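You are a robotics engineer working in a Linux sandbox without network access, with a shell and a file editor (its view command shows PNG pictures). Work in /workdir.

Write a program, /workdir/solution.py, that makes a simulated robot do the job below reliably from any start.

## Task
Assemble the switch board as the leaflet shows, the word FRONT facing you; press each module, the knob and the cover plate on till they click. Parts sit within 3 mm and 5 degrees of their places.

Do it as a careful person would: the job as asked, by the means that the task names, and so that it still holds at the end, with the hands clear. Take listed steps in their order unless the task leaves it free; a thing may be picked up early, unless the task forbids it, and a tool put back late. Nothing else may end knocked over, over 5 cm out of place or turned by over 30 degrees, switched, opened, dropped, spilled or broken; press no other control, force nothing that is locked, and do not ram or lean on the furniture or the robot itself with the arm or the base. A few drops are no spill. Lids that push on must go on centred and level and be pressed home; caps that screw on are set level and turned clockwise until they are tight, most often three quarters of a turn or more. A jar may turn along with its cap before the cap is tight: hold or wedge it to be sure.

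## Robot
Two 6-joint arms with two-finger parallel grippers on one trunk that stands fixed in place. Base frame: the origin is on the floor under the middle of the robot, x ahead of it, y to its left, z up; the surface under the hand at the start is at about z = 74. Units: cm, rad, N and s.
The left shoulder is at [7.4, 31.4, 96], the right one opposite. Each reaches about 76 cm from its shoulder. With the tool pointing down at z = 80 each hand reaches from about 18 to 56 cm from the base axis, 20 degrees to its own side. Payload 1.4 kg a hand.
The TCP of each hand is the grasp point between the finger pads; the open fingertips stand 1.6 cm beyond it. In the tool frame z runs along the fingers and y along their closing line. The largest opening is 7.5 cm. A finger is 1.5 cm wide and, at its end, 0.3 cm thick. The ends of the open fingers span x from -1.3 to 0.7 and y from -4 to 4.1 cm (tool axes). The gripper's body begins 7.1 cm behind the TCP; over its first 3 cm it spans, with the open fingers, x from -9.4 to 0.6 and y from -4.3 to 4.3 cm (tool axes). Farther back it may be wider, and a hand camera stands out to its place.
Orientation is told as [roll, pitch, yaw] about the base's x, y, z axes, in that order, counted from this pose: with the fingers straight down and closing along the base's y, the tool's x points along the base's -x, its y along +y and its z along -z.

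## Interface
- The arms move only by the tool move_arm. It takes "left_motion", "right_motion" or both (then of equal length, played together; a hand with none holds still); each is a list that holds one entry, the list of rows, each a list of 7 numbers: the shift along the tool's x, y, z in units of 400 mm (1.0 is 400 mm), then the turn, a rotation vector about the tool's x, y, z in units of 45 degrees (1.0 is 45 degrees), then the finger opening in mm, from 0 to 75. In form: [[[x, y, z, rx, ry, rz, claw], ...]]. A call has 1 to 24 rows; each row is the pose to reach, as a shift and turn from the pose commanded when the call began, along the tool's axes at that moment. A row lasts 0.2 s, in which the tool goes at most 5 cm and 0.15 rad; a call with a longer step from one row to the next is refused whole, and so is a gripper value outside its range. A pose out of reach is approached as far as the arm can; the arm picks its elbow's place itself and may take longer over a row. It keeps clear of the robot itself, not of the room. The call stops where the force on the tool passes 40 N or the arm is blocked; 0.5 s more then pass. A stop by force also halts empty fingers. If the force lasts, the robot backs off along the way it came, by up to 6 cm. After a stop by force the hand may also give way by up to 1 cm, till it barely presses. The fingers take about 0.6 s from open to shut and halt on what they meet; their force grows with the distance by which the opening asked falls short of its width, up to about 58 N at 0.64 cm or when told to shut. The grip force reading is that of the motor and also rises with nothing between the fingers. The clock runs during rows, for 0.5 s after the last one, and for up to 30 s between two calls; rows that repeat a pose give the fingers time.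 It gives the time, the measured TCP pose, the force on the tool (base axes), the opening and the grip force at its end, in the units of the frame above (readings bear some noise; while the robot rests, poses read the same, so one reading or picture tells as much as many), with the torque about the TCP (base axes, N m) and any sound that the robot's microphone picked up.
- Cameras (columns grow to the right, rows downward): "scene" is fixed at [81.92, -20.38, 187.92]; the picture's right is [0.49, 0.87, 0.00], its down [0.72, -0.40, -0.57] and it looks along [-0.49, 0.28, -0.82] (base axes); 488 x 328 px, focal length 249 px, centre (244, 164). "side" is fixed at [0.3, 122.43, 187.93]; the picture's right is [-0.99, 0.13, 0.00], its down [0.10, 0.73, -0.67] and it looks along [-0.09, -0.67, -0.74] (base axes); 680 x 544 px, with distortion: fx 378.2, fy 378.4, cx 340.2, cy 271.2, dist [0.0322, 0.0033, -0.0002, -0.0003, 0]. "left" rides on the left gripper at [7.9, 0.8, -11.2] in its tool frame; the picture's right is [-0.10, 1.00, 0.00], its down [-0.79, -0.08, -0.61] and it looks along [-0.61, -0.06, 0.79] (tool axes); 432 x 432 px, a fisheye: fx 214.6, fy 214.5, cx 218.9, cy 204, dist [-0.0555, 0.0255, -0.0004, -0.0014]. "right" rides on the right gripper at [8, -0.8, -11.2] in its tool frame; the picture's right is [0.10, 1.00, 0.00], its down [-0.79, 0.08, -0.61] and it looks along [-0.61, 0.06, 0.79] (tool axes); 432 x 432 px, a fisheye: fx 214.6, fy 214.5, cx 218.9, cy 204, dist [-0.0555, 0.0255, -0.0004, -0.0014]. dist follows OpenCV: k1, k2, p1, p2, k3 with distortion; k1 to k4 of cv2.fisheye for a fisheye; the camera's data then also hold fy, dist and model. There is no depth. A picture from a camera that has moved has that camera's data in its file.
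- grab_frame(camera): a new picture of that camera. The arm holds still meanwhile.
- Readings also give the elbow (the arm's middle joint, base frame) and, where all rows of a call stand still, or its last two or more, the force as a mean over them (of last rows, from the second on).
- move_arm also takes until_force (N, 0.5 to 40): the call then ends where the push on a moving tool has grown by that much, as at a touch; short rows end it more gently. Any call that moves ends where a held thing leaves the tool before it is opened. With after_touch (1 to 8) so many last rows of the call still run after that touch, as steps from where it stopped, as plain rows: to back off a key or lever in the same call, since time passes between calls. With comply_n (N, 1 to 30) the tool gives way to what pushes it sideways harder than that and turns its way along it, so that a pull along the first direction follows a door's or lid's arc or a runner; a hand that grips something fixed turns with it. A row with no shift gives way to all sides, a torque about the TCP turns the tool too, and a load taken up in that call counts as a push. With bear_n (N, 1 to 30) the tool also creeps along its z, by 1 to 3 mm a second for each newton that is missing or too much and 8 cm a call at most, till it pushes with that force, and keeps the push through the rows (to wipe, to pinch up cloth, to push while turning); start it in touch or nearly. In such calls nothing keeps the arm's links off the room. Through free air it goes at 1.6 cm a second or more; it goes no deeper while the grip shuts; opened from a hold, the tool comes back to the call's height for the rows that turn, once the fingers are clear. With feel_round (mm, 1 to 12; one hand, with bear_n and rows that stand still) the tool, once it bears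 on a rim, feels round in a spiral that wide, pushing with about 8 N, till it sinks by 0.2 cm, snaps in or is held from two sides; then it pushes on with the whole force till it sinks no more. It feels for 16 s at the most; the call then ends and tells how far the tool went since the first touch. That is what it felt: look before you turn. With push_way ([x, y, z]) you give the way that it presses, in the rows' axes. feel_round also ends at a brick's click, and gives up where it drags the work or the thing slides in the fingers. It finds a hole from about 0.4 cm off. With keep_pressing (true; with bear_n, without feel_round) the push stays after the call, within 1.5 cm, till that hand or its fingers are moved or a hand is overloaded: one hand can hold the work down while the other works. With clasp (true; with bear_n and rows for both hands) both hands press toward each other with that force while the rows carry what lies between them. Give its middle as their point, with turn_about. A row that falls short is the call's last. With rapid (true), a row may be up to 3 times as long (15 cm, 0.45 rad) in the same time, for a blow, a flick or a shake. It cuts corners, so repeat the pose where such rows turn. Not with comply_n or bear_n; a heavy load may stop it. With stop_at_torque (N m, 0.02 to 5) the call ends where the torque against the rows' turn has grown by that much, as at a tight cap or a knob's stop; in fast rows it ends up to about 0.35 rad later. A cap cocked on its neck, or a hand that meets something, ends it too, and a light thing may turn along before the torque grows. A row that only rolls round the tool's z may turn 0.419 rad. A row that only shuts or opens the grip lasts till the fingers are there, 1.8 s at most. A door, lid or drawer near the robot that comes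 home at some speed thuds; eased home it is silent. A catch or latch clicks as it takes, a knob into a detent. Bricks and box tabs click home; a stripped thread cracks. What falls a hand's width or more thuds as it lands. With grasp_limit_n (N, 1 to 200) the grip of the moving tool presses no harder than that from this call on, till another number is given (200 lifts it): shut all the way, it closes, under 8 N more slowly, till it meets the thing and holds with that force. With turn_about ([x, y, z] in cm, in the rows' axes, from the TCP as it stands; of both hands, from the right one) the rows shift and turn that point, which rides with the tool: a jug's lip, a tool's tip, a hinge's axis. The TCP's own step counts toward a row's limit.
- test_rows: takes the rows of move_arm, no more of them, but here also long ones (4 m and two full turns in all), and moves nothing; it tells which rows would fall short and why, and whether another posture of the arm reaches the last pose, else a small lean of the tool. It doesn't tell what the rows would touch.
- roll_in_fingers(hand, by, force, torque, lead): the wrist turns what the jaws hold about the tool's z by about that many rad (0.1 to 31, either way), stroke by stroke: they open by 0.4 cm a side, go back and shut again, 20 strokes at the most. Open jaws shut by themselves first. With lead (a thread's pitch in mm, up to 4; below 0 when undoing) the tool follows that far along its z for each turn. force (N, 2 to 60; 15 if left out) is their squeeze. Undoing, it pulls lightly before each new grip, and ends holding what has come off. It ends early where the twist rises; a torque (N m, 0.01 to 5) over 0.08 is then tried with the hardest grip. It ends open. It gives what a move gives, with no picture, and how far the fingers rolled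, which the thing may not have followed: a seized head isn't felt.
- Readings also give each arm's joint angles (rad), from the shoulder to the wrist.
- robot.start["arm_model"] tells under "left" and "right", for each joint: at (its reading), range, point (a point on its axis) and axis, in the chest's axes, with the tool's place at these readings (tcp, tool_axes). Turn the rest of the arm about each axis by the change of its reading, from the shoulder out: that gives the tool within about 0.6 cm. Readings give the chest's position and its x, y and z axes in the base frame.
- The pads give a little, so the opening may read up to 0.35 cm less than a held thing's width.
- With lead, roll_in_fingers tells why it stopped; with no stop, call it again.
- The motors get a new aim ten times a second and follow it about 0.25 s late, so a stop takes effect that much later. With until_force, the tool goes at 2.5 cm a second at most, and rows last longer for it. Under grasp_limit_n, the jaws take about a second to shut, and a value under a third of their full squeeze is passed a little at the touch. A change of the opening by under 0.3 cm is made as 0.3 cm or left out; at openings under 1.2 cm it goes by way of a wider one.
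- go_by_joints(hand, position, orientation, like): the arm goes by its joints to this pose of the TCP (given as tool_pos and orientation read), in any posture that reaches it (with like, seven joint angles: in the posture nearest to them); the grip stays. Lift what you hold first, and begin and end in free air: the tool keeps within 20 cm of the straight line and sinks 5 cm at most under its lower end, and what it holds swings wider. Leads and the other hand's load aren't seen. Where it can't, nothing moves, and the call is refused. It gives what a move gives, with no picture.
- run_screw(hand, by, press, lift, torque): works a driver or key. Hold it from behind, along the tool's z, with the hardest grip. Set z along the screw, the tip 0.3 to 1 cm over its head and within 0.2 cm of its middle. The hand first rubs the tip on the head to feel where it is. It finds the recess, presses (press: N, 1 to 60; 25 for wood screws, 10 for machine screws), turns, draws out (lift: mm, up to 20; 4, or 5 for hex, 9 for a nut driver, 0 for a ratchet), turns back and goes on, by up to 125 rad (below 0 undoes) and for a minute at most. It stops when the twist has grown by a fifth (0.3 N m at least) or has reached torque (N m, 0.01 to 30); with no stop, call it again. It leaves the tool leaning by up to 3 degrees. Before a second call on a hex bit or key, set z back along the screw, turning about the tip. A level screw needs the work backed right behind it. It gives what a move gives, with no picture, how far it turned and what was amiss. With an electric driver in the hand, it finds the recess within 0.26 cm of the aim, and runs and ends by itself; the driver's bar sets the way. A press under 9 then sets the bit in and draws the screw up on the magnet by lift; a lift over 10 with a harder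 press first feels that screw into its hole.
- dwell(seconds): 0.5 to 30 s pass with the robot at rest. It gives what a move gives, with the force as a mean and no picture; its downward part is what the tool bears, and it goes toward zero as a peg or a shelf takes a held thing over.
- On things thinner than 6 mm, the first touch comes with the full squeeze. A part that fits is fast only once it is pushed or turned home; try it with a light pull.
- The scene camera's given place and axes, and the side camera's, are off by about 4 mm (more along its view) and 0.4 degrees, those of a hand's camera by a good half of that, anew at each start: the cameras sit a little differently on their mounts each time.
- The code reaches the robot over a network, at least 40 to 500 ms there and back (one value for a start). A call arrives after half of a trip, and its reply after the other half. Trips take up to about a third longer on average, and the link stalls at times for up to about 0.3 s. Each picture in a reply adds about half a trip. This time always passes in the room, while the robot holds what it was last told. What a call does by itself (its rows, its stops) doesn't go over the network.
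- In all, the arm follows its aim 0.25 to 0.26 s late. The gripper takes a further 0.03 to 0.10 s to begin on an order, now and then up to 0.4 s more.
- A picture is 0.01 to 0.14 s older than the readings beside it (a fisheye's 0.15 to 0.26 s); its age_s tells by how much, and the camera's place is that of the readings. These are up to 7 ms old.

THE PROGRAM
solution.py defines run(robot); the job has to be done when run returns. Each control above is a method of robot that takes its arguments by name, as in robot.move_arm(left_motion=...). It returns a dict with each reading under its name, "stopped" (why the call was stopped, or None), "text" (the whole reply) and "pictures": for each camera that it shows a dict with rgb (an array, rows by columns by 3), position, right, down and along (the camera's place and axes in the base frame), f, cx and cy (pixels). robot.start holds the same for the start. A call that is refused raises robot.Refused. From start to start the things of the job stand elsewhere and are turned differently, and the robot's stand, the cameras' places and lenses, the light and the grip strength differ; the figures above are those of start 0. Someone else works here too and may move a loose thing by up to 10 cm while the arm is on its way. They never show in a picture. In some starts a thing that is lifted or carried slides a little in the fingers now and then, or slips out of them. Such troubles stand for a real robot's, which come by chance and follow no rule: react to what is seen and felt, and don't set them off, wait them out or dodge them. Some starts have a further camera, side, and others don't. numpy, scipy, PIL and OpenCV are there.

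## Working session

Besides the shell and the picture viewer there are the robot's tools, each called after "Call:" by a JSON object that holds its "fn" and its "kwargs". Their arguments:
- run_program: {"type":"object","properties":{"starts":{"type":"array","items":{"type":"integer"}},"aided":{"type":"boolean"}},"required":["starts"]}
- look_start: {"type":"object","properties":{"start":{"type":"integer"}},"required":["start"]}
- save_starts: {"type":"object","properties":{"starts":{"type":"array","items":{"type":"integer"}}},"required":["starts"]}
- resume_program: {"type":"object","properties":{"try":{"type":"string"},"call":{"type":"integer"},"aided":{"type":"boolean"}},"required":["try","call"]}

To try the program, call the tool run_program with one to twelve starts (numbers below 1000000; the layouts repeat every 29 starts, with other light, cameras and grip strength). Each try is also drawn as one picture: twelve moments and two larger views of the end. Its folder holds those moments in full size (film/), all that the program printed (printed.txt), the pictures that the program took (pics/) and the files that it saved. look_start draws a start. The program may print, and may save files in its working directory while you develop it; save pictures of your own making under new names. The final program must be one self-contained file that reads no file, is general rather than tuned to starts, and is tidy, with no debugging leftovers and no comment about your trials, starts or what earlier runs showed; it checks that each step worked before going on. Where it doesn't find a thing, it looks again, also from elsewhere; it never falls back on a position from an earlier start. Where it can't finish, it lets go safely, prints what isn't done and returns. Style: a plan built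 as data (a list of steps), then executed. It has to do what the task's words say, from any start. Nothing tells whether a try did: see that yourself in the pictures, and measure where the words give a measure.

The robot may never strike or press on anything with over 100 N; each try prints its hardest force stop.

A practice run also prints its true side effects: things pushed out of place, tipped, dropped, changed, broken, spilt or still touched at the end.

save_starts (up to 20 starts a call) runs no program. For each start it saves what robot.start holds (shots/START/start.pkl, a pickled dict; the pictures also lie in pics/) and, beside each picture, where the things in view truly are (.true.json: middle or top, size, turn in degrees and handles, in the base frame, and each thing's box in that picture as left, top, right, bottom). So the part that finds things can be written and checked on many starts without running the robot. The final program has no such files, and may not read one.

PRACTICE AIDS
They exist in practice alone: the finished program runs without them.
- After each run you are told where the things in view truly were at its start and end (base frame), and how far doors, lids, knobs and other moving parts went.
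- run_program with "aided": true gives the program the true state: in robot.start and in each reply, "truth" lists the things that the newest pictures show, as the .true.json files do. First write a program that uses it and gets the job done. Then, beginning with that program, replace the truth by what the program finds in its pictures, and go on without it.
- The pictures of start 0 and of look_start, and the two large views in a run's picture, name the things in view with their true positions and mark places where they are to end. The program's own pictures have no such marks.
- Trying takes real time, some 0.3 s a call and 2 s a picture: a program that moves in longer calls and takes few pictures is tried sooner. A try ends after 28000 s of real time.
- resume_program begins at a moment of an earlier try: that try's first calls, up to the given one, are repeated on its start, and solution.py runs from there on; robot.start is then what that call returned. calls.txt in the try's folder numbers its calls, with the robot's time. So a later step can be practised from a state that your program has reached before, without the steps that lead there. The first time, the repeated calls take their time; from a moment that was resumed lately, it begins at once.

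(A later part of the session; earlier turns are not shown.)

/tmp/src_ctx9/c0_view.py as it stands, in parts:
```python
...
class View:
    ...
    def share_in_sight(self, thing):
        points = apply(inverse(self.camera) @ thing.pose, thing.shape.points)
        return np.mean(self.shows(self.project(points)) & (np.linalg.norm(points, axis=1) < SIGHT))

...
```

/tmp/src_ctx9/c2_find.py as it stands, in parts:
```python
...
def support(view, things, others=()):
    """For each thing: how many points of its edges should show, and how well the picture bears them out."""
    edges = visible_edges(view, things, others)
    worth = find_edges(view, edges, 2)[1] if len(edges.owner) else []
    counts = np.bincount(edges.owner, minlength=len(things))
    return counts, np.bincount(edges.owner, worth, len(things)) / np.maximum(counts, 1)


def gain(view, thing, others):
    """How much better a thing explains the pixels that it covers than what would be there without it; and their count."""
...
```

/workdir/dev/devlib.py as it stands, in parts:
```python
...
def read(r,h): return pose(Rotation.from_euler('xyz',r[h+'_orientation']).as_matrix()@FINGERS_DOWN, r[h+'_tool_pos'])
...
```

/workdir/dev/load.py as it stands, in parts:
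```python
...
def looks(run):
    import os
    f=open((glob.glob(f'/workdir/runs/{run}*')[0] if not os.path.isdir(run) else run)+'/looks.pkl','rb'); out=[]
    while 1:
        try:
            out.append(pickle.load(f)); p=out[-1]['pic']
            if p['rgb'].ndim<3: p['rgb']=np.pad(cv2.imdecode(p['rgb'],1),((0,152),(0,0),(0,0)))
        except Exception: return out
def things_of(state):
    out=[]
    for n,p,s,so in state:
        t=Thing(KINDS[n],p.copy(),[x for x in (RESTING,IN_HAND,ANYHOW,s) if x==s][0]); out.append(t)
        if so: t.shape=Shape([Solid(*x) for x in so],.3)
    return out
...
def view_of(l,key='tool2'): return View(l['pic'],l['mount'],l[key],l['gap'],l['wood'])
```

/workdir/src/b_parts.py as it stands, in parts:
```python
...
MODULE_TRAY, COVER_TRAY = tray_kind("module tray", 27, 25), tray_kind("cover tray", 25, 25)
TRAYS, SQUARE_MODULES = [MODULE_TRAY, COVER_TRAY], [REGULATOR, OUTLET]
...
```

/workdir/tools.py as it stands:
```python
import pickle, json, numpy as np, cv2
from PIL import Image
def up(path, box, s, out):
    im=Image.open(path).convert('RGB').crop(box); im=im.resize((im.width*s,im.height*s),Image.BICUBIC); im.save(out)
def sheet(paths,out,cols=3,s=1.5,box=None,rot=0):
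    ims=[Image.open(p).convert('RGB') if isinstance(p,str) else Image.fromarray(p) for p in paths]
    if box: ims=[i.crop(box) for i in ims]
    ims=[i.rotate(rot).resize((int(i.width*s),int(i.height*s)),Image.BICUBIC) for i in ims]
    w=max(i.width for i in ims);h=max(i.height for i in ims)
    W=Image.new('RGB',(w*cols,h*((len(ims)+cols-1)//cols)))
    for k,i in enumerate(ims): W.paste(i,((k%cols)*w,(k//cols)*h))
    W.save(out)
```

```bash
cd /workdir && cat src/b_parts.py src/e_grasp.py
```

```text
# ---------------------------------------------------------------- the things of the job

WHITE, RED, GREEN, BLACK, DARK, CREAM, SHADE, TEAL, BROWN, WOOD = range(10)
Solid = namedtuple("Solid", "low high paint round")
Grip = namedtuple("Grip", "point axis width depths")


@dataclass(eq=False)
class Kind:
    """A sort of thing. It can lie in its rests, and falls into one of them if it is let go in one of its leans."""
    name: str
    shape: "Shape"
    rests: list
    symmetry: int
    grips: list
    usual_rests: int = 1
    leans: tuple = ()


def box(width, length, bottom, top, paint, x=0.0, y=0.0):
    return Solid((x - width / 2, y - length / 2, bottom), (x + width / 2, y + length / 2, top), paint, False)


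def disc(diameter, bottom, top, paint, x=0.0, y=0.0):
    return box(diameter, diameter, bottom, top, paint, x, y)._replace(round=True)


def outline(solid, spacing):
    """Points along a solid's edges, with the edges' directions."""
    low, high = np.array(solid.low), np.array(solid.high)
    levels = (high[2],) if high[2] - low[2] < 0.05 else (low[2], high[2])
    if solid.round:
        radius = (high[0] - low[0]) / 2
        angles = np.linspace(0, 2 * math.pi, max(8, int(7 * radius / spacing)), endpoint=False)
        ring = np.c_[np.cos(angles), np.sin(angles), 0 * angles]
        return np.vstack([np.c_[radius * ring + [*(low + high)[:2] / 2, z], np.cross(Z, ring)] for z in levels])
    lines = []
    for axis in range(len(levels) + 1):
        spans = [(low[0], high[0]), (low[1], high[1]), levels]
        count = max(1, int((high[axis] - low[axis]) / spacing))
        spans[axis] = low[axis] + (high[axis] - low[axis]) * (np.arange(count) + 0.5) / count
        points = np.stack(np.meshgrid(*spans), -1).reshape(-1, 3)
        lines.append(np.c_[points, np.tile(np.eye(3)[axis], (len(points), 1))])
    return np.vstack(lines)


class Shape:
    """A rigid thing made of boxes and upright cylinders; SHADE patches stand for holes."""

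    def __init__(self, solids, spacing=0.25, bulk=None):
        self.solids, self.bulk = solids, Shape(bulk) if bulk else self
        self.low, self.high, self.paint, self.round = (np.array(column) for column in zip(*solids))
        self.bounds = np.array([self.low.min(0), self.high.max(0)])
        self.middle = self.bounds.mean(0)
        self.radius = np.linalg.norm(self.bounds[1] - self.middle)
        self.points, self.tangents = np.hsplit(np.vstack([outline(solid, spacing) for solid in solids]), 2)

    def cast(self, origin, rays):
        """Where rays first meet the shape: the distance, the solid and the axis of the face."""
        rays = np.where(np.abs(rays) < 1e-9, 1e-9, rays)
        a, b = ((corner - origin).T[:, :, None] / rays.T[:, None] for corner in (self.low, self.high))
        enter, leave = np.minimum(a, b), np.maximum(a, b)
        for index in np.flatnonzero(self.round):
            offset = (origin - (self.low[index] + self.high[index]) / 2)[:2]
            radius = (self.high[index, 0] - self.low[index, 0]) / 2
            level, along = (rays[:, :2] ** 2).sum(1), rays[:, :2] @ offset
            root = along ** 2 - level * (offset @ offset - radius ** 2)
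            half = np.where(root > 0, np.sqrt(np.abs(root)), -1.0)
            enter[:2, index], leave[:2, index] = (-along - half) / level, (-along + half) / level
        near = enter.max(0)
        near = np.where((near < leave.min(0)) & (near > 0), near, np.inf)
        solid, ray = near.argmin(0), np.arange(len(rays))
        return near[solid, ray], solid, enter[:, solid, ray].argmax(0)

    def distance(self, points):
        """How far points lie outside the shape."""
        half = (self.high - self.low) / 2
        beyond = np.abs(points[..., None, :] - self.low - half) - half
        radial = np.linalg.norm((beyond + half)[..., self.round, :2], axis=-1) - half[self.round, 0]
        beyond[..., self.round, :2] = np.stack([radial, np.minimum(radial, 0)], -1)
        outside = np.linalg.norm(np.maximum(beyond, 0), axis=-1) + np.minimum(beyond.max(-1), 0)
        holes = self.paint == SHADE
        in_hole = -beyond[..., holes, :2].max(-1).min(-1, initial=np.inf)
        return np.maximum(outside[..., ~holes].min(-1), in_hole)


TABLE = 74.0
PITCH, BACK_ROW, FRONT_ROW = 2.25, 3.85, -3.85
FRAME_TOP, BODY, HEAD_TOP, KNOB_TOP, COVER_TOP = 4.0, 2.2, 3.25, 1.7, 0.8
TRAY_FLOOR, RAILS, SHAFT = 0.4, 2.2, 0.95
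SLOTS = [(-2.5, BACK_ROW, 1), (-1.5, BACK_ROW, 1), (-0.5, BACK_ROW, 1), (0.5, BACK_ROW, 1), (2, BACK_ROW, 2),
         (-2.5, FRONT_ROW, 1), (-1.5, FRONT_ROW, 1), (0, FRONT_ROW, 2), (1.5, FRONT_ROW, 1), (2.5, FRONT_ROW, 1)]
UPRIGHT, ON_SIDE, ON_END, ON_HEAD = np.eye(3), about(Y, 85), about(X, 83.5), about(Y, 180)


def module_kind(name, pitches, paint, marks=(), symmetry=2):
    width, middle = pitches * PITCH - 0.06, (BODY + HEAD_TOP) / 2
    solids = [box(pitches * PITCH - 0.45, 4.0, 0, BODY, DARK), box(width, 4.5, BODY, HEAD_TOP, paint), *marks]
    grips = [Grip((0, 0, middle), Y, 4.5, (0.55, -0.1)), Grip((0, 0, middle), X, width, (0.55,)),
             Grip((0, 0, HEAD_TOP / 2), Z, HEAD_TOP + 0.1, (0.5, -0.1))]
    rests = [UPRIGHT, ON_SIDE, ON_SIDE.T, ON_END, ON_END.T, ON_HEAD]
    return Kind(name, Shape(solids, bulk=[box(width, 4.5, 0, HEAD_TOP + 0.1, DARK), *marks]), rests, symmetry, grips,
                3 if pitches == 1 else 1, tuple(about(axis, 100) for axis in (X, -X, Y, -Y)))


def knob_kind():
    solids = [disc(2.7, 0, KNOB_TOP, BLACK), disc(1.6, KNOB_TOP, KNOB_TOP + 0.01, WHITE)]
    grips = [Grip((0, 0, KNOB_TOP / 2), about(Z, angle) @ Y, 2.7, (0.3, -0.2, -0.55)) for angle in range(0, 180, 15)]
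    grips.append(Grip((0, 0, KNOB_TOP / 2), Z, KNOB_TOP, (0.5,)))
    return Kind("knob", Shape(solids), [UPRIGHT, about(Y, 90), ON_HEAD], 24, grips, leans=(about(Y, 100), about(Y, 20)))


def frame_kind():
    solids = [box(17, 15.2, 0, FRAME_TOP, CREAM)]
    solids += [box(pitches * PITCH - 0.3, 4.12, FRAME_TOP, FRAME_TOP + 0.01, SHADE, column * PITCH, row)
               for column, row, pitches in SLOTS]
    grips = [Grip((0, -6.76, 3.2), Y, 1.69, (0.3,)), Grip((4.5, 6.76, 3.2), Y, 1.69, (0.3,)),
             Grip((0, FRONT_ROW, FRAME_TOP + 0.5), Y, 4.5, (0.3,))]
    grips += [Grip((x, row, 3.2), X, 1.9, (0.3,)) for x in (-7.55, 7.55) for row in (BACK_ROW, FRONT_ROW)]
    return Kind("frame", Shape(solids, 0.4), [UPRIGHT], 1, grips)


def cover_kind():
    solids = [box(2.53, 17, 0, COVER_TOP, BROWN, x) for x in (-8.135, 8.135)] + [box(13.8, 2.96, 0, COVER_TOP, BROWN)]
    solids += [box(13.8, 2.28, 0, COVER_TOP, BROWN, 0, y) for y in (-7.36, 7.36)]
    grips = [Grip((0, 0, COVER_TOP / 2), Y, 2.96, (0.1,))]
    grips += [Grip((x, row, COVER_TOP / 2), X, 2.53, (0.1,)) for x in (-8.135, 8.135) for row in (BACK_ROW, FRONT_ROW)]
    return Kind("cover", Shape(solids, 0.4), [UPRIGHT], 2, grips)


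def tray_kind(name, width, length):
    solids = [box(width - 0.7, length - 0.7, 0, TRAY_FLOOR, TEAL)]
    solids += [box(0.35, length - 2, 0, 1.4, TEAL, side * (width - 0.35) / 2) for side in (-1, 1)]
    solids += [box(width - 2, 0.35, 0, 1.4, TEAL, 0, side * (length - 0.35) / 2) for side in (-1, 1)]
    return Kind(name, Shape(solids, 0.9), [UPRIGHT], 4 if width == length else 2, [])


WHITE_SWITCH = module_kind("white switch", 1, WHITE)
RED_SWITCH = module_kind("red switch", 1, RED)
PILOT_LIGHT = module_kind("pilot light", 1, GREEN)
BLANK = module_kind("blank", 1, BLACK)
REGULATOR = module_kind("fan regulator", 2, WHITE, [disc(0.55, HEAD_TOP, 4.3, DARK)])
OUTLET = module_kind("outlet", 2, WHITE, [disc(size, HEAD_TOP, HEAD_TOP + 0.01, DARK, x, y) for size, x, y in
                                          ((0.7, 0, 1.17), (0.5, -0.95, -0.87), (0.5, 0.95, -0.87))], 1)
KNOB, FRAME, COVER = knob_kind(), frame_kind(), cover_kind()
MODULE_TRAY, COVER_TRAY = tray_kind("module tray", 27, 25), tray_kind("cover tray", 25, 25)
TRAYS, SQUARE_MODULES = [MODULE_TRAY, COVER_TRAY], [REGULATOR, OUTLET]
PARTS = [WHITE_SWITCH, RED_SWITCH, PILOT_LIGHT, BLANK, REGULATOR, OUTLET, KNOB]
FITTED = [*PARTS, COVER]

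RESTING = (0.8, 0.8, 0.03, 0.003, 0.003, 0.15)
IN_HAND = (0.025, 0.15, 0.3, 0.02, 0.08, 0.02)
ANYHOW = (0.5, 0.5, 0.8, 0.06, 0.06, 0.1)
TUMBLED = (2.0, 2.0, 1.0, 0.12, 0.12, 0.15)
ANYWHERE = (4.0, 4.0, 0.03, 0.003, 0.003, 0.3)


class Thing:
    """A thing, where it is taken to be, and how far a picture may change that (cm, rad)."""

    def __init__(self, kind, place=None, slack=RESTING, shape=None):
        self.kind, self.pose, self.slack, self.shape = kind, place, slack, shape or kind.shape
        self.crosswise, self.ousted, self.lead = 0.0, None, None

    def suspect(self, evidence):
        """Take in evidence that this is the regulator, which looks square but isn't, lying across its pose."""
        self.crosswise += evidence * (self.kind is REGULATOR)

    def at(self, place):
        return Thing(self.kind, place, self.slack, self.shape)

    @property
    def middle(self):
        return apply(self.pose, self.shape.middle)


def resting(kind, rotation, spot, floor):
    """The pose of a thing that lies on a floor with its middle over a spot."""
    middle = rotation @ kind.shape.middle
    return pose(rotation, (spot[0] - middle[0], spot[1] - middle[1], floor - (kind.shape.points @ rotation[2]).min()))

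# ---------------------------------------------------------------- choosing grasps and ways

Hold = namedtuple("Hold", "tool width merit")
Move = namedtuple("Move", "merit arm hold opening target")
Margins = namedtuple("Margins", "floor things joints")
MARGINS = [Margins(0.3, 0.5, 0.2), Margins(0.25, 0.3, 0.14), Margins(0.08, 0.1, 0.08)]
GRAZING = [Margins(-0.2, -0.15, 0.05), Margins(-0.2, -0.5, 0.03)]
HOVER = 5.0
CAMERA, WRIST = (8.5, 0, -11.7), (-4.4, 0, -16.6)
PLAYS = (0.6, 0.9, 1.4, 2.2)
BODY_FRONT, WORK_AREA_END = 17.0, 72.0
APPROACH_ANGLES = [sign * angle for angle in (0, 10, 20, 30, 40, 55, 65, 75, 85) for sign in (1, -1)][1:]


def hold_of(grip, sign, angle, depth, merit=0.0):
    """The tool's pose on a thing: closing along a grip's axis, the fingertips some depth past its point."""
    way = about(grip.axis, angle) @ (X if grip.axis[2] else -Z)
    axes = np.array([np.cross(sign * grip.axis, way), sign * grip.axis, way]).T
    return Hold(pose(axes, grip.point + axes @ (0.1, 0, depth - FINGERTIP)), grip.width, merit)


def all_holds(thing):
    """The holds on those of its kind's grips that a thing has; one of the frame's is a module that it gets later."""
    return [hold_of(grip, sign, angle + half_turn, depth, depth - grip.depths[0])
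            for grip in thing.kind.grips if thing.shape.distance(np.array(grip.point)) < 0 for depth in grip.depths
            for sign in (1, -1) for angle in APPROACH_ANGLES for half_turn in (0, 180)]


@functools.cache
def hand_points(gap):
    """Points on the fingers, the gripper's body, the camera and the wrist, and the room that each one needs."""
    points = [(x, y, -7.1) for x in np.linspace(-9.6, 0.6, 5) for y in np.linspace(-4.3, 4.3, 5)]
    for side in (-1, 1):
        sections = finger_sections(gap, side)
        for lower, upper, spacing in zip(sections, sections[1:], (0.5, 0.75, 1, 1.6)):
            for section in np.linspace(lower, upper, round(1.6 / spacing), endpoint=False):
                count = 2 + int(np.ptp(section[:, 0]) / spacing)
                points += list(np.linspace(section[:2], section[2:], count).reshape(-1, 3))
    points = np.array([*points, (4, 0, -11.7), CAMERA, WRIST])
    return points, 0.05 * (FINGERTIP - points[:, 2]) + np.r_[np.zeros(len(points) - 2), 1.5, 1.5]


def room(tools, gap, things, load=None, floor=TABLE):
    """For each pose of the tool, how far the hand and its load keep from the table, the robot and the things."""
    points, needs = hand_points(round(gap, 1))
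    if load is not None:
        points, needs = np.vstack([points, load]), np.r_[needs, np.full(len(load), 0.7)]
    tools = np.asarray(tools)
    points = points @ tools[:, :3, :3].transpose(0, 2, 1) + tools[:, None, :3, 3]
    distance = np.min([points[..., 2] - floor, points[..., 0] - BODY_FRONT, WORK_AREA_END - points[..., 0]], axis=0)
    for thing in things:
        local = apply(inverse(thing.pose), points)
        near = (np.abs(local - thing.shape.middle) < thing.shape.bounds[1] - thing.shape.middle + 3).all(-1)
        if near.any():
            distance[near] = np.minimum(distance[near], thing.shape.bulk.distance(local[near]))
    return (distance - needs).min(1)


class Router:
    """Finds a way for a thing, on which it is set down and taken anew as often as need be.

    The way ends with the thing at a goal pose or, where last holds are given, in one of them.
    Misses are poses of the tool at which a grasp has failed."""

    def __init__(self, thing, others, arms, margins, misses, goal=None, last_holds=()):
        self.thing, self.others, self.arms, self.margins = thing, others, arms, margins
        self.misses, self.goal = misses, goal
        self.holds, self.last_count = [*last_holds, *all_holds(thing)], len(last_holds)
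        self.tools = np.array([hold.tool for hold in self.holds])

    def from_above(self, place):
        """Which holds close sideways and come from above."""
        up = place[2, :3] @ self.tools[:, :3, :3]
        return (np.abs(up[:, 1]) < 0.2) & (up[:, 0] > -0.87) & (up[:, 0] < 0.6) & (up[:, 2] < 0)

    def rate(self, arm, place, numbers):
        """Merit and opening of those holds that the arm can take on the thing at a place."""
        by_width, rated = {}, {}
        for number in numbers:
            tool = place @ self.tools[number]
            margin = arm.margin(tool)
            margin = min(margin, arm.margin(shifted(tool, HOVER * Z))) if margin > self.margins.joints else margin
            if margin > self.margins.joints:
                by_width.setdefault(self.holds[number].width, []).append((number, tool, margin))
        trays = [thing for thing in self.others if not thing.kind.grips]
        loose = [thing for thing in self.others if thing.kind.grips]
        for width, group in by_width.items():
            tools = [tool for _, tool, _ in group]
            below, beside = room(tools, width, trays), room(tools, width, loose, floor=0)
            for opening in (min(width + play, WIDE_OPEN) for play in PLAYS):
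                below = np.minimum(below, room(tools, opening, trays))
                beside = np.minimum(beside, room(tools, opening, loose, floor=0))
                own = room(tools, opening, [self.thing.at(place)], floor=0)
                around = np.minimum(beside, own)
                for index in np.flatnonzero((below > self.margins.floor) & (around > self.margins.things) & (own > 0)):
                    number, tool, margin = group[index]
                    merit = (self.holds[number].merit + 2 * min(below[index], 0.6) + 3 * min(around[index], 0.9)
                             + 2 * min(margin, 0.45) - 1.5 * tool[2, 2]
                             - 2 * sum(np.less(apart(tool, miss), (2, 35)).all() for miss in self.misses))
                    rated[number] = max((merit, opening), rated.get(number, ()))
        return rated

    def best_move(self, place, targets):
        """The best move to one of the targets, given as (pose, merit); with no targets, into a last hold."""
        for arm in self.arms if targets else self.arms[:1]:
            fitting = [self.from_above(target) for target, _ in targets] or [np.arange(len(self.holds)) < self.last_count]
            starts = self.rate(arm, place, np.flatnonzero(self.from_above(place) & np.any(fitting, axis=0)))
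            best = sorted(starts, key=lambda number: -starts[number][0])[:40]
            moves = [] if targets else [Move(starts[n][0], arm, self.holds[n], starts[n][1], None) for n in best]
            for (target, worth), fits in zip(targets, fitting):
                moves += [Move(starts[n][0] + (merit + worth) / 2, arm, self.holds[n], starts[n][1], target)
                          for n, (merit, _) in self.rate(arm, target, [n for n in best if fits[n]]).items()]
            if moves:
                return max(moves, key=lambda move: move.merit)
        return None

    def stations(self, rest, spot):
        """The free poses of the thing at a spot on the table, in one of its rests."""
        places = [resting(self.thing.kind, about(Z, yaw) @ rest, spot, TABLE) for yaw in range(0, 360, 30)]
        return [place for place in places if keeps_clear(self.thing.at(place), self.others)]

    def first_move(self, spot):
        """The first move of the shortest way by a spot on the table, or None."""
        targets = [] if self.goal is None else [(self.goal, 0)]
        rests = self.thing.kind.rests + [lean for lean in self.thing.kind.leans if lean[2, 2] > self.thing.pose[2, 2] + 0.5]
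        while not (move := self.best_move(self.thing.pose, targets)) and spot:
            onward = [[(station, step.merit) for station in self.stations(rest, spot)
                       if (step := self.best_move(station, targets))] for rest in rests]
            targets, rests = sum(onward, []), [rest for rest, found in zip(rests, onward) if not found]
            if not targets:
                return None
        return move


def keeps_clear(thing, others, margin=0.5):
    points = apply(thing.pose, thing.shape.points[::3])
    return all(other.shape.distance(apply(inverse(other.pose), points)).min() > margin for other in others
               if reach2d(other.middle, thing.middle) < other.shape.radius + thing.shape.radius + 1)


def travel(arm, goal, things, load=None, pace=0.9):
    """Go to a pose through free air, in an arch that is high enough."""
    arm.renew_aim()
    arm.local_error = None
    if arm.margin(goal) < 0:
        raise Trouble(f"a pose is out of the {arm.side} arm's reach")
    start, shares = arm.true_pose(arm.aim), np.linspace(0, 1, 17)[1:]
    by_joints = [arm.angles(start) + share * (arm.angles(goal) - arm.angles(start)) for share in shares]
    turns = [arm.tool_at(angles)[:3, :3] for angles in by_joints]
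    wanted, ways = min(1.0, 0.8 * room([start, goal], arm.opening, things, load).min()), []
    for arch in (0, 1.5, 3, 5, 8, 12):
        way = []
        for share, rotation, plain in zip(shares, turns, by_joints):
            lift = arch * min(1, 5 * share, 5 * (1 - share))
            angles = arm.angles(pose(rotation, (1 - share) * start[:3, 3] + share * goal[:3, 3] + lift * Z))
            way.append(angles if arm.model.margin(angles) > 0 else plain)
        clear = room([arm.tool_at(angles) for angles in way], arm.opening, things, load).min()
        ways.append((clear, way))
        if clear >= wanted:
            break
    path = arm.eased(max(ways, key=lambda entry: entry[0])[1], pace)
    arm.send(path + [path[-1]] * 2)
```

```bash
cd /workdir && cat dev/spy.py dev/resume.py dev/show.py | head -150; cat > dev/traystat.py <<'EOF'
exec(open('dev/load.py').read())
np.set_printoptions(suppress=True,precision=2,linewidth=200)
for run in sys.argv[1:]:
    L=looks(run); rows=[]
    for i,l in enumerate(L):
        if i%int(3 if len(sys.argv)>2 else 1): continue
        v=view_of(l); T=things_of(l['after'])
        for t in T:
            if t.kind in TRAYS and v.share_in_sight(t)>0.2:
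                o=[x for x in T if x is not t]
                g,a=gain(v,t,o); c,s=support(v,[t],o)
                rows.append((i,t.kind is COVER_TRAY,v.share_in_sight(t),g/max(a,1),a,c[0],s[0]))
    r=np.array(rows,float)
    if len(sys.argv)==2: print(r)
    for k in (0,1):
        q=r[r[:,1]==k]
        if len(q): print(run,k,len(q),'gain pct',np.percentile(q[:,3],(0,5,25,50,75)),'sup pct',np.percentile(q[:,6],(0,5,25,50,75)))
EOF
```

```text
import pickle,time
np.set_printoptions(suppress=True,precision=2,linewidth=200)
LOGF=open('log.txt','w'); REC=open('looks.pkl','wb'); SPY=[]; VERBOSE=[]
def log(*a): print('%4.0f'%SPY[0].clock,*a,file=LOGF,flush=True)
def extra(r): return [l for l in r['text'].split('\n') if not l.startswith(('left_','right_','chest','clock','truth','left joints','right joints','stops so far'))]
def six(M): return np.r_[M[:3,3],np.degrees(turn_vector(M[:3,:3]))]
class Spy:
    def __init__(s,robot): s.r=robot; s.start=robot.start; s.Refused=robot.Refused; s.truth=None; s.pic=None; s.clock=0; s.n=0; s.calls=0; SPY.append(s)
    def __getattr__(s,n):
        f=getattr(s.r,n)
        def g(**k):
            s.calls+=1; r=f(**k); s.clock=r.get('clock',s.clock)
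            if n=='grab_frame': s.pic=r['pictures'][k['camera']]; s.truth=r.get('truth')
            if n=='grab_frame' and 'heard' in r['text']: log('   grab',extra(r))
            if n=='move_arm' and (extra(r) or r['stopped'] or VERBOSE): log('   call',s.calls,r['stopped'],[x[:230] for x in extra(r)],r[('left' if 'left_motion' in k else 'right')+'_ft_force'])
            return r
        return g
def _state(things): return [(t.kind.name,t.pose.copy(),t.slack,None if t.shape is t.kind.shape else [tuple(x) for x in t.shape.solids]) for t in things]
def _wrap(cls,name,f):
    old=getattr(cls,name); setattr(cls,name,lambda *a,**k:f(old,*a,**k))
def _look(old,B,arm,trust_grip=False):
    S=SPY[0]; was=list(B.things); rec=dict(side=arm.side,mount=arm.mount,given=arm.given_mount,wood=arm.wood,tool=arm.tool,gap=arm.gap,before=_state(was),reading=arm.reading,errors=arm.errors.copy(),spread=arm.errors_spread.copy(),first=arm.local_error is None,trust=trust_grip,in_hand=B.in_hand,held=was.index(B.held) if B.held else None,expected={k.name:n for k,n in B.expected.items()})
    v=old(B,arm,trust_grip); pic=dict(S.pic); pic['rgb']=cv2.imencode('.png',pic['rgb'][:280])[1]
    rec.update(pic=pic,truth=S.truth,tool2=v.tool.copy(),after=_state(B.things),clock=S.clock,call=S.calls); pickle.dump(rec,REC); REC.flush()
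    ch=['-%s%s'%(t.kind.name,t.middle[:2].round()) for t in was if t not in B.things]+['+%s%s'%(t.kind.name,t.middle[:2].round()) for t in B.things if t not in was]
    d=apart(rec['tool'],v.tool)
    if ch or d[0]>1 or d[1]>3: log('  look#%d'%S.n,'hand %.1f %.1f'%d,*ch)
    S.n+=1; return v
_wrap(Watch,'look',_look)
def _pick(old,B,t,mv):
    log('pick?',t.kind.name,t.middle.round(1),'up',t.pose[2,:3].round(1),mv.arm.side,'tilt %.0f'%math.degrees(math.asin((t.pose@mv.hold.tool)[2,0])),'w',mv.hold.width,'open %.1f'%mv.opening,'merit %.1f'%mv.merit,'last' if mv.target is None else mv.target[:2,3],'#%d call %d'%(SPY[0].n,SPY[0].calls))
    ok=old(B,t,mv); log('   ',ok,mv.arm.gap if ok else GAPS[-2:],six(B.in_hand@mv.hold.tool) if ok else ''); return ok
_wrap(Bench,'pick',_pick)
_bo=by_outline
def by_outline(view,others):
    t=_bo(view,others); log('   outline',t and (six(t.pose),support(view,[t],others))); return t
def _sf(old,arm,o):
    r=old(arm,o); GAPS.append(arm.gap); return r
GAPS=[]; _wrap(Arm,'set_fingers',_sf)
def _recover(old,B):
    import sys; log('RECOVER #%d call %d'%(SPY[0].n,SPY[0].calls)); return old(B)
_wrap(Bench,'recover',_recover)
def _trouble(s,*a): log('TROUBLE',*a); Exception.__init__(s,*a)
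Trouble.__init__=_trouble
def _press(old,arm,tool,forces):
    n=SPY[0].calls; r=old(arm,tool,forces); log('press',arm.clicks,SPY[0].calls-n-1,six(inverse(tool)@arm.tool)); return r
_wrap(Arm,'press',_press)
_sits=sits
def sits(bench,thing,step,play=1.0):
    r=_sits(bench,thing,step,play)
    if reach2d(thing.middle,bench.board.middle)<11: log('   off#%d'%(SPY[0].n-1),six(inverse(bench.board.pose@step.place)@thing.pose),r)
    return r
def _mount(old,B,t,place):
    log('MOUNT',t.kind.name,six(inverse(B.board.pose@place)@t.pose),'board',six(B.board.pose)[[0,1,5]],'#%d call %d'%(SPY[0].n,SPY[0].calls)); return old(B,t,place)
_wrap(Bench,'mount',_mount)
_run=run
def run(robot):
    t0=time.process_time(); _run(Spy(robot)); log('END cpu %.0f'%(time.process_time()-t0))

def restore(robot,run_name,index):
    """Bench as it was after look #index of an earlier run."""
    import glob,copy
    f=open(glob.glob(f'/workdir/runs/{run_name}*')[0]+'/looks.pkl','rb'); Ls=[]
    while len(Ls)<=index: Ls.append(pickle.load(f))
    now=robot.start; robot.start=pickle.load(open('/workdir/shots/1/start.pkl','rb'))
    B=Bench(robot,[s.kind for s in PLAN]); robot.start=now
    K={k.name:k for k in [*PARTS,*TRAYS,FRAME,COVER]}
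    for arm in (B.left,B.right):
        l=([l for l in Ls if l['side']==arm.side] or [None])[-1]
        if l is None: arm.reply=now; arm.aim=arm.reading; continue
        arm.reply=now; arm.aim=arm.reading; arm.given_mount=l.get('given',l['mount']); arm.asides=[(arm.given_mount-l['mount'])[1,3]]; arm.wood=l['wood']; arm.errors=l['errors']; arm.errors_spread=l['spread']; arm.opening=arm.gap if arm.gap<7.2 else 7.5
    l=Ls[-1]; B.busy=getattr(B,l['side'])
    B.busy.local_error=None; B.busy.local_error=inverse(B.busy.tool)@l['tool2']
    for n,p,s,so in l['after']:
        t=Thing(K[n],p.copy(),[x for x in (RESTING,IN_HAND,ANYHOW,s) if x==s][0]); B.things.append(t)
        if so: t.shape=B.board_shape=Shape([Solid(*x) for x in so],.35)
        if t.slack is IN_HAND: B.held=t; B.in_hand=inverse(l['tool2'])@p; B.busy.opening=0
    B.expected=Counter({K[n]:c for n,c in l['expected'].items()})
    return B
exec(open('dev/load.py').read())
Ls=looks(sys.argv[1]); ims=[]; idx=list(map(int,sys.argv[2].split(','))); s=float(sys.argv[3]) if len(sys.argv)>3 else 1.2
box=(0,0,432,270) if s<2 else (80,20,352,250)
for i in idx:
    l=Ls[i]; v=View(l['pic'],l['mount'],l['tool2'],l['gap'],l['wood']); im=draw(v,things_of(l['after']) if len(sys.argv)<5 else [],s,box,False).copy()
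    cv2.putText(im,f"{i} t={l['clock']:.0f}",(5,20),0,.6,(255,255,0),2); ims.append(im)
sheet(ims,'v/a.png',min(len(ims),int(1600/ims[0].shape[1])),1)
```

```bash
cd /workdir && (timeout 500 python3 dev/traystat.py 059_start327 | awk 'NR<45||/pct/' > /tmp/t1.txt & timeout 500 python3 dev/traystat.py 059_start333 059_start322 059_start323 059_start324 059_start325 059_start326 059_start328 059_start329 059_start330 059_start331 059_start332 > /tmp/t2.txt; wait); cat /tmp/t1.txt /tmp/t2.txt
```

```text
[[    0.       0.       0.99     3.39 15687.     128.       0.61]
 [    1.       0.       0.58     3.38 12141.      77.       0.4 ]
 [    2.       0.       0.34     3.29  9036.      38.       0.71]
 [    3.       0.       0.48     3.25  4086.      91.       0.58]
 [    4.       1.       0.98     3.05 14634.     139.       0.47]
 [    5.       0.       0.24     3.26  4716.      31.       0.4 ]
 [    5.       1.       0.32     2.98  2709.      53.       0.46]
 [    6.       0.       0.41     3.19  5040.      58.       0.52]
 [    6.       1.       0.68     2.99 12384.      80.       0.42]
 [    7.       0.       0.41     3.13  3861.      51.       0.48]
 [    7.       1.       0.63     3.04 12609.      69.       0.45]
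 [    8.       0.       0.4      3.12  2394.      41.       0.45]
 [    8.       1.       0.52     2.93 12699.      46.       0.34]
 [    9.       0.       0.4      3.07  2340.      38.       0.64]
 [    9.       1.       0.52     2.96 12483.      46.       0.35]
 [   10.       0.       0.4      3.11  2025.      37.       0.46]
 [   10.       1.       0.76     3.01 12789.      80.       0.4 ]
 [   11.       1.       0.41     2.89  3960.      45.       0.36]
 [   12.       1.       0.39     2.81  4005.      50.       0.35]
 [   13.       0.       0.62     1.57 12501.     106.       0.05]
 [   13.       1.       0.28     2.7   3036.      43.       0.54]
 [   17.       0.       0.26     0.53   972.      25.       0.04]
 [   18.       0.       0.37     1.34 16224.      50.       0.07]
 [   19.       0.       0.39     1.37 14576.      60.       0.08]
 [   20.       0.       0.36     2.31  7785.      19.       0.05]
 [   21.       0.       0.51     1.97  7965.      52.       0.03]
 [   22.       0.       0.38     2.26  7857.      17.       0.05]
 [   23.       0.       0.26     1.25  4743.      16.       0.03]
 [   23.       1.       0.32     3.01  2772.      50.       0.46]
 [   24.       0.       0.61     1.63 12402.      99.       0.07]
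 [   24.       1.       0.27     2.72  3064.      42.       0.58]
 [   25.       0.       0.99     2.21 15246.     139.       0.08]
 [   26.       0.       0.54     3.17 21328.      51.       0.07]
 [   27.       0.       0.51     3.27 23088.      44.       0.09]
 [   28.       0.       0.45     3.39 27040.      33.       0.12]
 [   29.       0.       0.53     3.32 23440.      57.       0.13]
 [   30.       0.       0.7      2.79 18864.      98.       0.07]
 [   31.       0.       0.65     2.79 19472.      89.       0.08]
 [   32.       0.       0.66     2.74 19600.      92.       0.09]
 [   33.       0.       0.48     2.6  19440.      66.       0.06]
 [   34.       0.       0.52     2.53 19936.      80.       0.09]
 [   35.       0.       0.52     2.62 19952.      75.       0.11]
 [   36.       0.       0.53     2.6  20272.      78.       0.12]
 [   37.       0.       0.47     2.44 18960.      69.       0.09]
059_start327 0 125 gain pct [0.41 1.7  2.74 3.15 3.38] sup pct [0.03 0.05 0.11 0.16 0.45]
059_start327 1 12 gain pct [2.7  2.72 2.87 2.97 3.01] sup pct [0.34 0.34 0.36 0.43 0.47]
059_start333 0 67 gain pct [-0.98  1.46  3.28  3.41  3.46] sup pct [0.03 0.05 0.44 0.51 0.59]
059_start333 1 5 gain pct [2.69 2.72 2.86 2.87 2.93] sup pct [0.29 0.35 0.56 0.57 0.59]
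059_start322 0 67 gain pct [1.95 2.76 3.2  3.39 3.47] sup pct [0.14 0.25 0.33 0.44 0.54]
059_start322 1 5 gain pct [0.88 0.91 1.02 1.77 3.26] sup pct [0.33 0.34 0.37 0.4  0.42]
059_start323 0 60 gain pct [2.62 2.76 3.26 3.36 3.42] sup pct [0.3  0.36 0.43 0.5  0.57]
059_start323 1 13 gain pct [1.42 1.55 2.45 2.8  2.95] sup pct [0.24 0.26 0.47 0.53 0.6 ]
059_start324 0 59 gain pct [1.87 2.84 3.33 3.42 3.47] sup pct [0.25 0.31 0.39 0.49 0.6 ]
059_start324 1 6 gain pct [1.15 1.26 1.74 2.5  2.8 ] sup pct [0.29 0.3  0.36 0.47 0.54]
059_start325 0 62 gain pct [1.77 2.43 3.21 3.41 3.46] sup pct [0.18 0.21 0.32 0.38 0.46]
059_start325 1 6 gain pct [2.64 2.67 2.74 2.81 2.9 ] sup pct [0.26 0.27 0.3  0.35 0.45]
059_start326 0 77 gain pct [1.59 2.29 3.22 3.36 3.43] sup pct [0.17 0.24 0.31 0.37 0.5 ]
059_start326 1 3 gain pct [1.27 1.41 1.98 2.69 2.76] sup pct [0.16 0.17 0.22 0.28 0.36]
059_start328 0 54 gain pct [2.58 2.8  3.28 3.37 3.45] sup pct [0.27 0.37 0.45 0.51 0.6 ]
059_start328 1 11 gain pct [1.19 1.49 2.75 2.8  2.95] sup pct [0.37 0.38 0.43 0.6  0.67]
059_start329 0 61 gain pct [2.11 3.04 3.31 3.42 3.46] sup pct [0.21 0.31 0.37 0.45 0.53]
059_start329 1 6 gain pct [1.55 1.58 2.02 3.11 3.13] sup pct [0.28 0.28 0.29 0.32 0.41]
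059_start330 0 58 gain pct [2.37 2.98 3.34 3.4  3.45] sup pct [0.26 0.28 0.37 0.45 0.51]
059_start330 1 4 gain pct [2.3  2.4  2.78 3.03 3.18] sup pct [0.32 0.32 0.32 0.36 0.42]
059_start331 0 67 gain pct [0.87 3.08 3.33 3.4  3.46] sup pct [0.07 0.32 0.39 0.46 0.52]
059_start331 1 6 gain pct [1.68 1.95 2.78 2.87 3.14] sup pct [0.33 0.36 0.45 0.5  0.65]
059_start332 0 49 gain pct [3.24 3.28 3.38 3.42 3.47] sup pct [0.3  0.36 0.43 0.5  0.59]
059_start332 1 4 gain pct [2.37 2.37 2.39 2.73 3.08] sup pct [0.33 0.33 0.35 0.45 0.57]
```

```bash
cd /workdir && timeout 500 python3 dev/traystat.py 059_start333 | awk '$3+0==0' | tr -d '[]' | awk '{print $1,$3,$4,$7}' | tail -50 | column -c 200; cut -c1-200 runs/059_start333/log.txt | sed -n 85,125p
```

```text
 895     True 4.4 [ 0.09  0.06  0.28 -0.01 -2.65  0.05]
 914 pick? white switch [32.2 30.3 75.6] up [0. 0. 1.] left tilt -0 w 4.5 open 6.7 merit 6.3 last #176 call 522
 926     True 4.4 [ 0.12  0.03 -0.14 -0.11 -2.04  0.12]
 944    off#183 [ 0.03 -0.04  1.4   0.23  0.12 -0.37] True
 959    call 548 None ['heard: snap'] [-1.6, -0.1, 18.0]
 961 press 1 3 [ 0.3  -0.14  0.08  0.19  0.36 -0.05]
 963 MOUNT white switch [-0.06  0.01  1.39  0.23  0.35 -0.38] board [ 30.35   6.33 -89.61] #184 call 550
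 963 pick? blank [60.3 37.5 75.4] up [-1.   0.   0.1] left tilt -20 w 3.35 open 4.2 merit 11.6 [32.98 31.4 ] #185 call 551
 987     True 3.2 [ 0.06  0.07 -0.07  0.23 -1.64 -0.17]
1000 pick? blank [32.6 30.3 75. ] up [-1.   0.   0.1] left tilt 30 w 4.5 open 6.7 merit 11.4 [32.02 30.  ] #192 call 570
1016     True 4.4 [ 0.02 -0.03  0.17 -0.04  0.78  0.07]
1032 pick? blank [32.3 30.4 75.6] up [0. 0. 1.] left tilt -0 w 4.5 open 6.7 merit 6.3 last #198 call 588
1045     True 4.4 [ 0.04 -0.1   0.21 -0.13 -0.03  0.16]
1064    off#205 [ 0.23 -0.14  1.02 -0.76 -0.31  0.23] True
1078    call 614 None ['heard: snap'] [-0.3, -1.0, 19.4]
1080 press 1 3 [ 0.29 -0.28  0.25  0.74  0.06  0.1 ]
1082 MOUNT blank [ 0.15 -0.07  1.01 -0.75 -0.1   0.2 ] board [ 30.32   6.39 -89.56] #206 call 616
1082 pick? knob [61.9 14.6 75.2] up [ 0. -0.  1.] left tilt -30 w 2.7 open 4.9 merit 10.5 [32.24 30.  ] #207 call 617
1103   look#211 hand 0.1 0.4 +knob[68. 15.]
1103     False [0.0, 4.88] 
1103 pick? knob [67.6 14.6 74.9] up [0. 0. 1.] left tilt -40 w 2.7 open 4.9 merit 11.0 [32.24 30.  ] #212 call 630
1120   look#216 hand 0.0 0.2 +knob[69. 21.]
1120     False [0.0, 4.9] 
1120 pick? knob [69.2 20.8 74.9] up [ 0. -0.  1.] left tilt -40 w 2.7 open 4.9 merit 10.8 [32.17 30.  ] #217 call 642
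1132     True 2.52 [ 0.07  0.02 -0.1   0.08 -2.94 -0.07]
1146 pick? knob [32.7 30.3 74.9] up [0. 0. 1.] left tilt -0 w 2.7 open 4.9 merit 6.2 last #223 call 658
1159     True 2.58 [-0.11 -0.01  0.12 -0.13  3.57  0.01]
1176    off#230 [ 0.   -0.02  0.41  0.14 -0.68 -0.05] True
1191    call 683 None ['heard: snap'] [-0.2, -0.2, 21.8]
1193 press 1 3 [ 0.47 -0.29  0.4   0.82  0.29 -0.31]
1195 MOUNT knob [-0.04 -0.01  0.39  0.19 -0.44 -0.13] board [ 30.46   6.41 -89.62] #231 call 685
1195 pick? cover [ 51.7 -27.6  76.6] up [ 0. -0.  1.] right tilt -0 w 2.96 open 5.2 merit 6.3 last #232 call 686
1218     True 2.92 [ 0.01 -0.02 -0.15 -0.21  0.73  0.83]
1281    call 726 None ['heard: snap'] [0.5, 0.7, 21.5]
1283 press 1 3 [ 0.06  0.33 -0.49 -0.62  0.16 -0.04]
1285 MOUNT cover [ 0.  -0.   0.6  0.   0.   0. ] board [ 30.64   6.32 -89.41] #244 call 728
1293 END cpu 79bash: column: command not found
```

```bash
cd /workdir && python3 dev/show.py 059_start333 185,190,207,208,209,210,211,212,215,216,217,219
```

```text
(no output)
```

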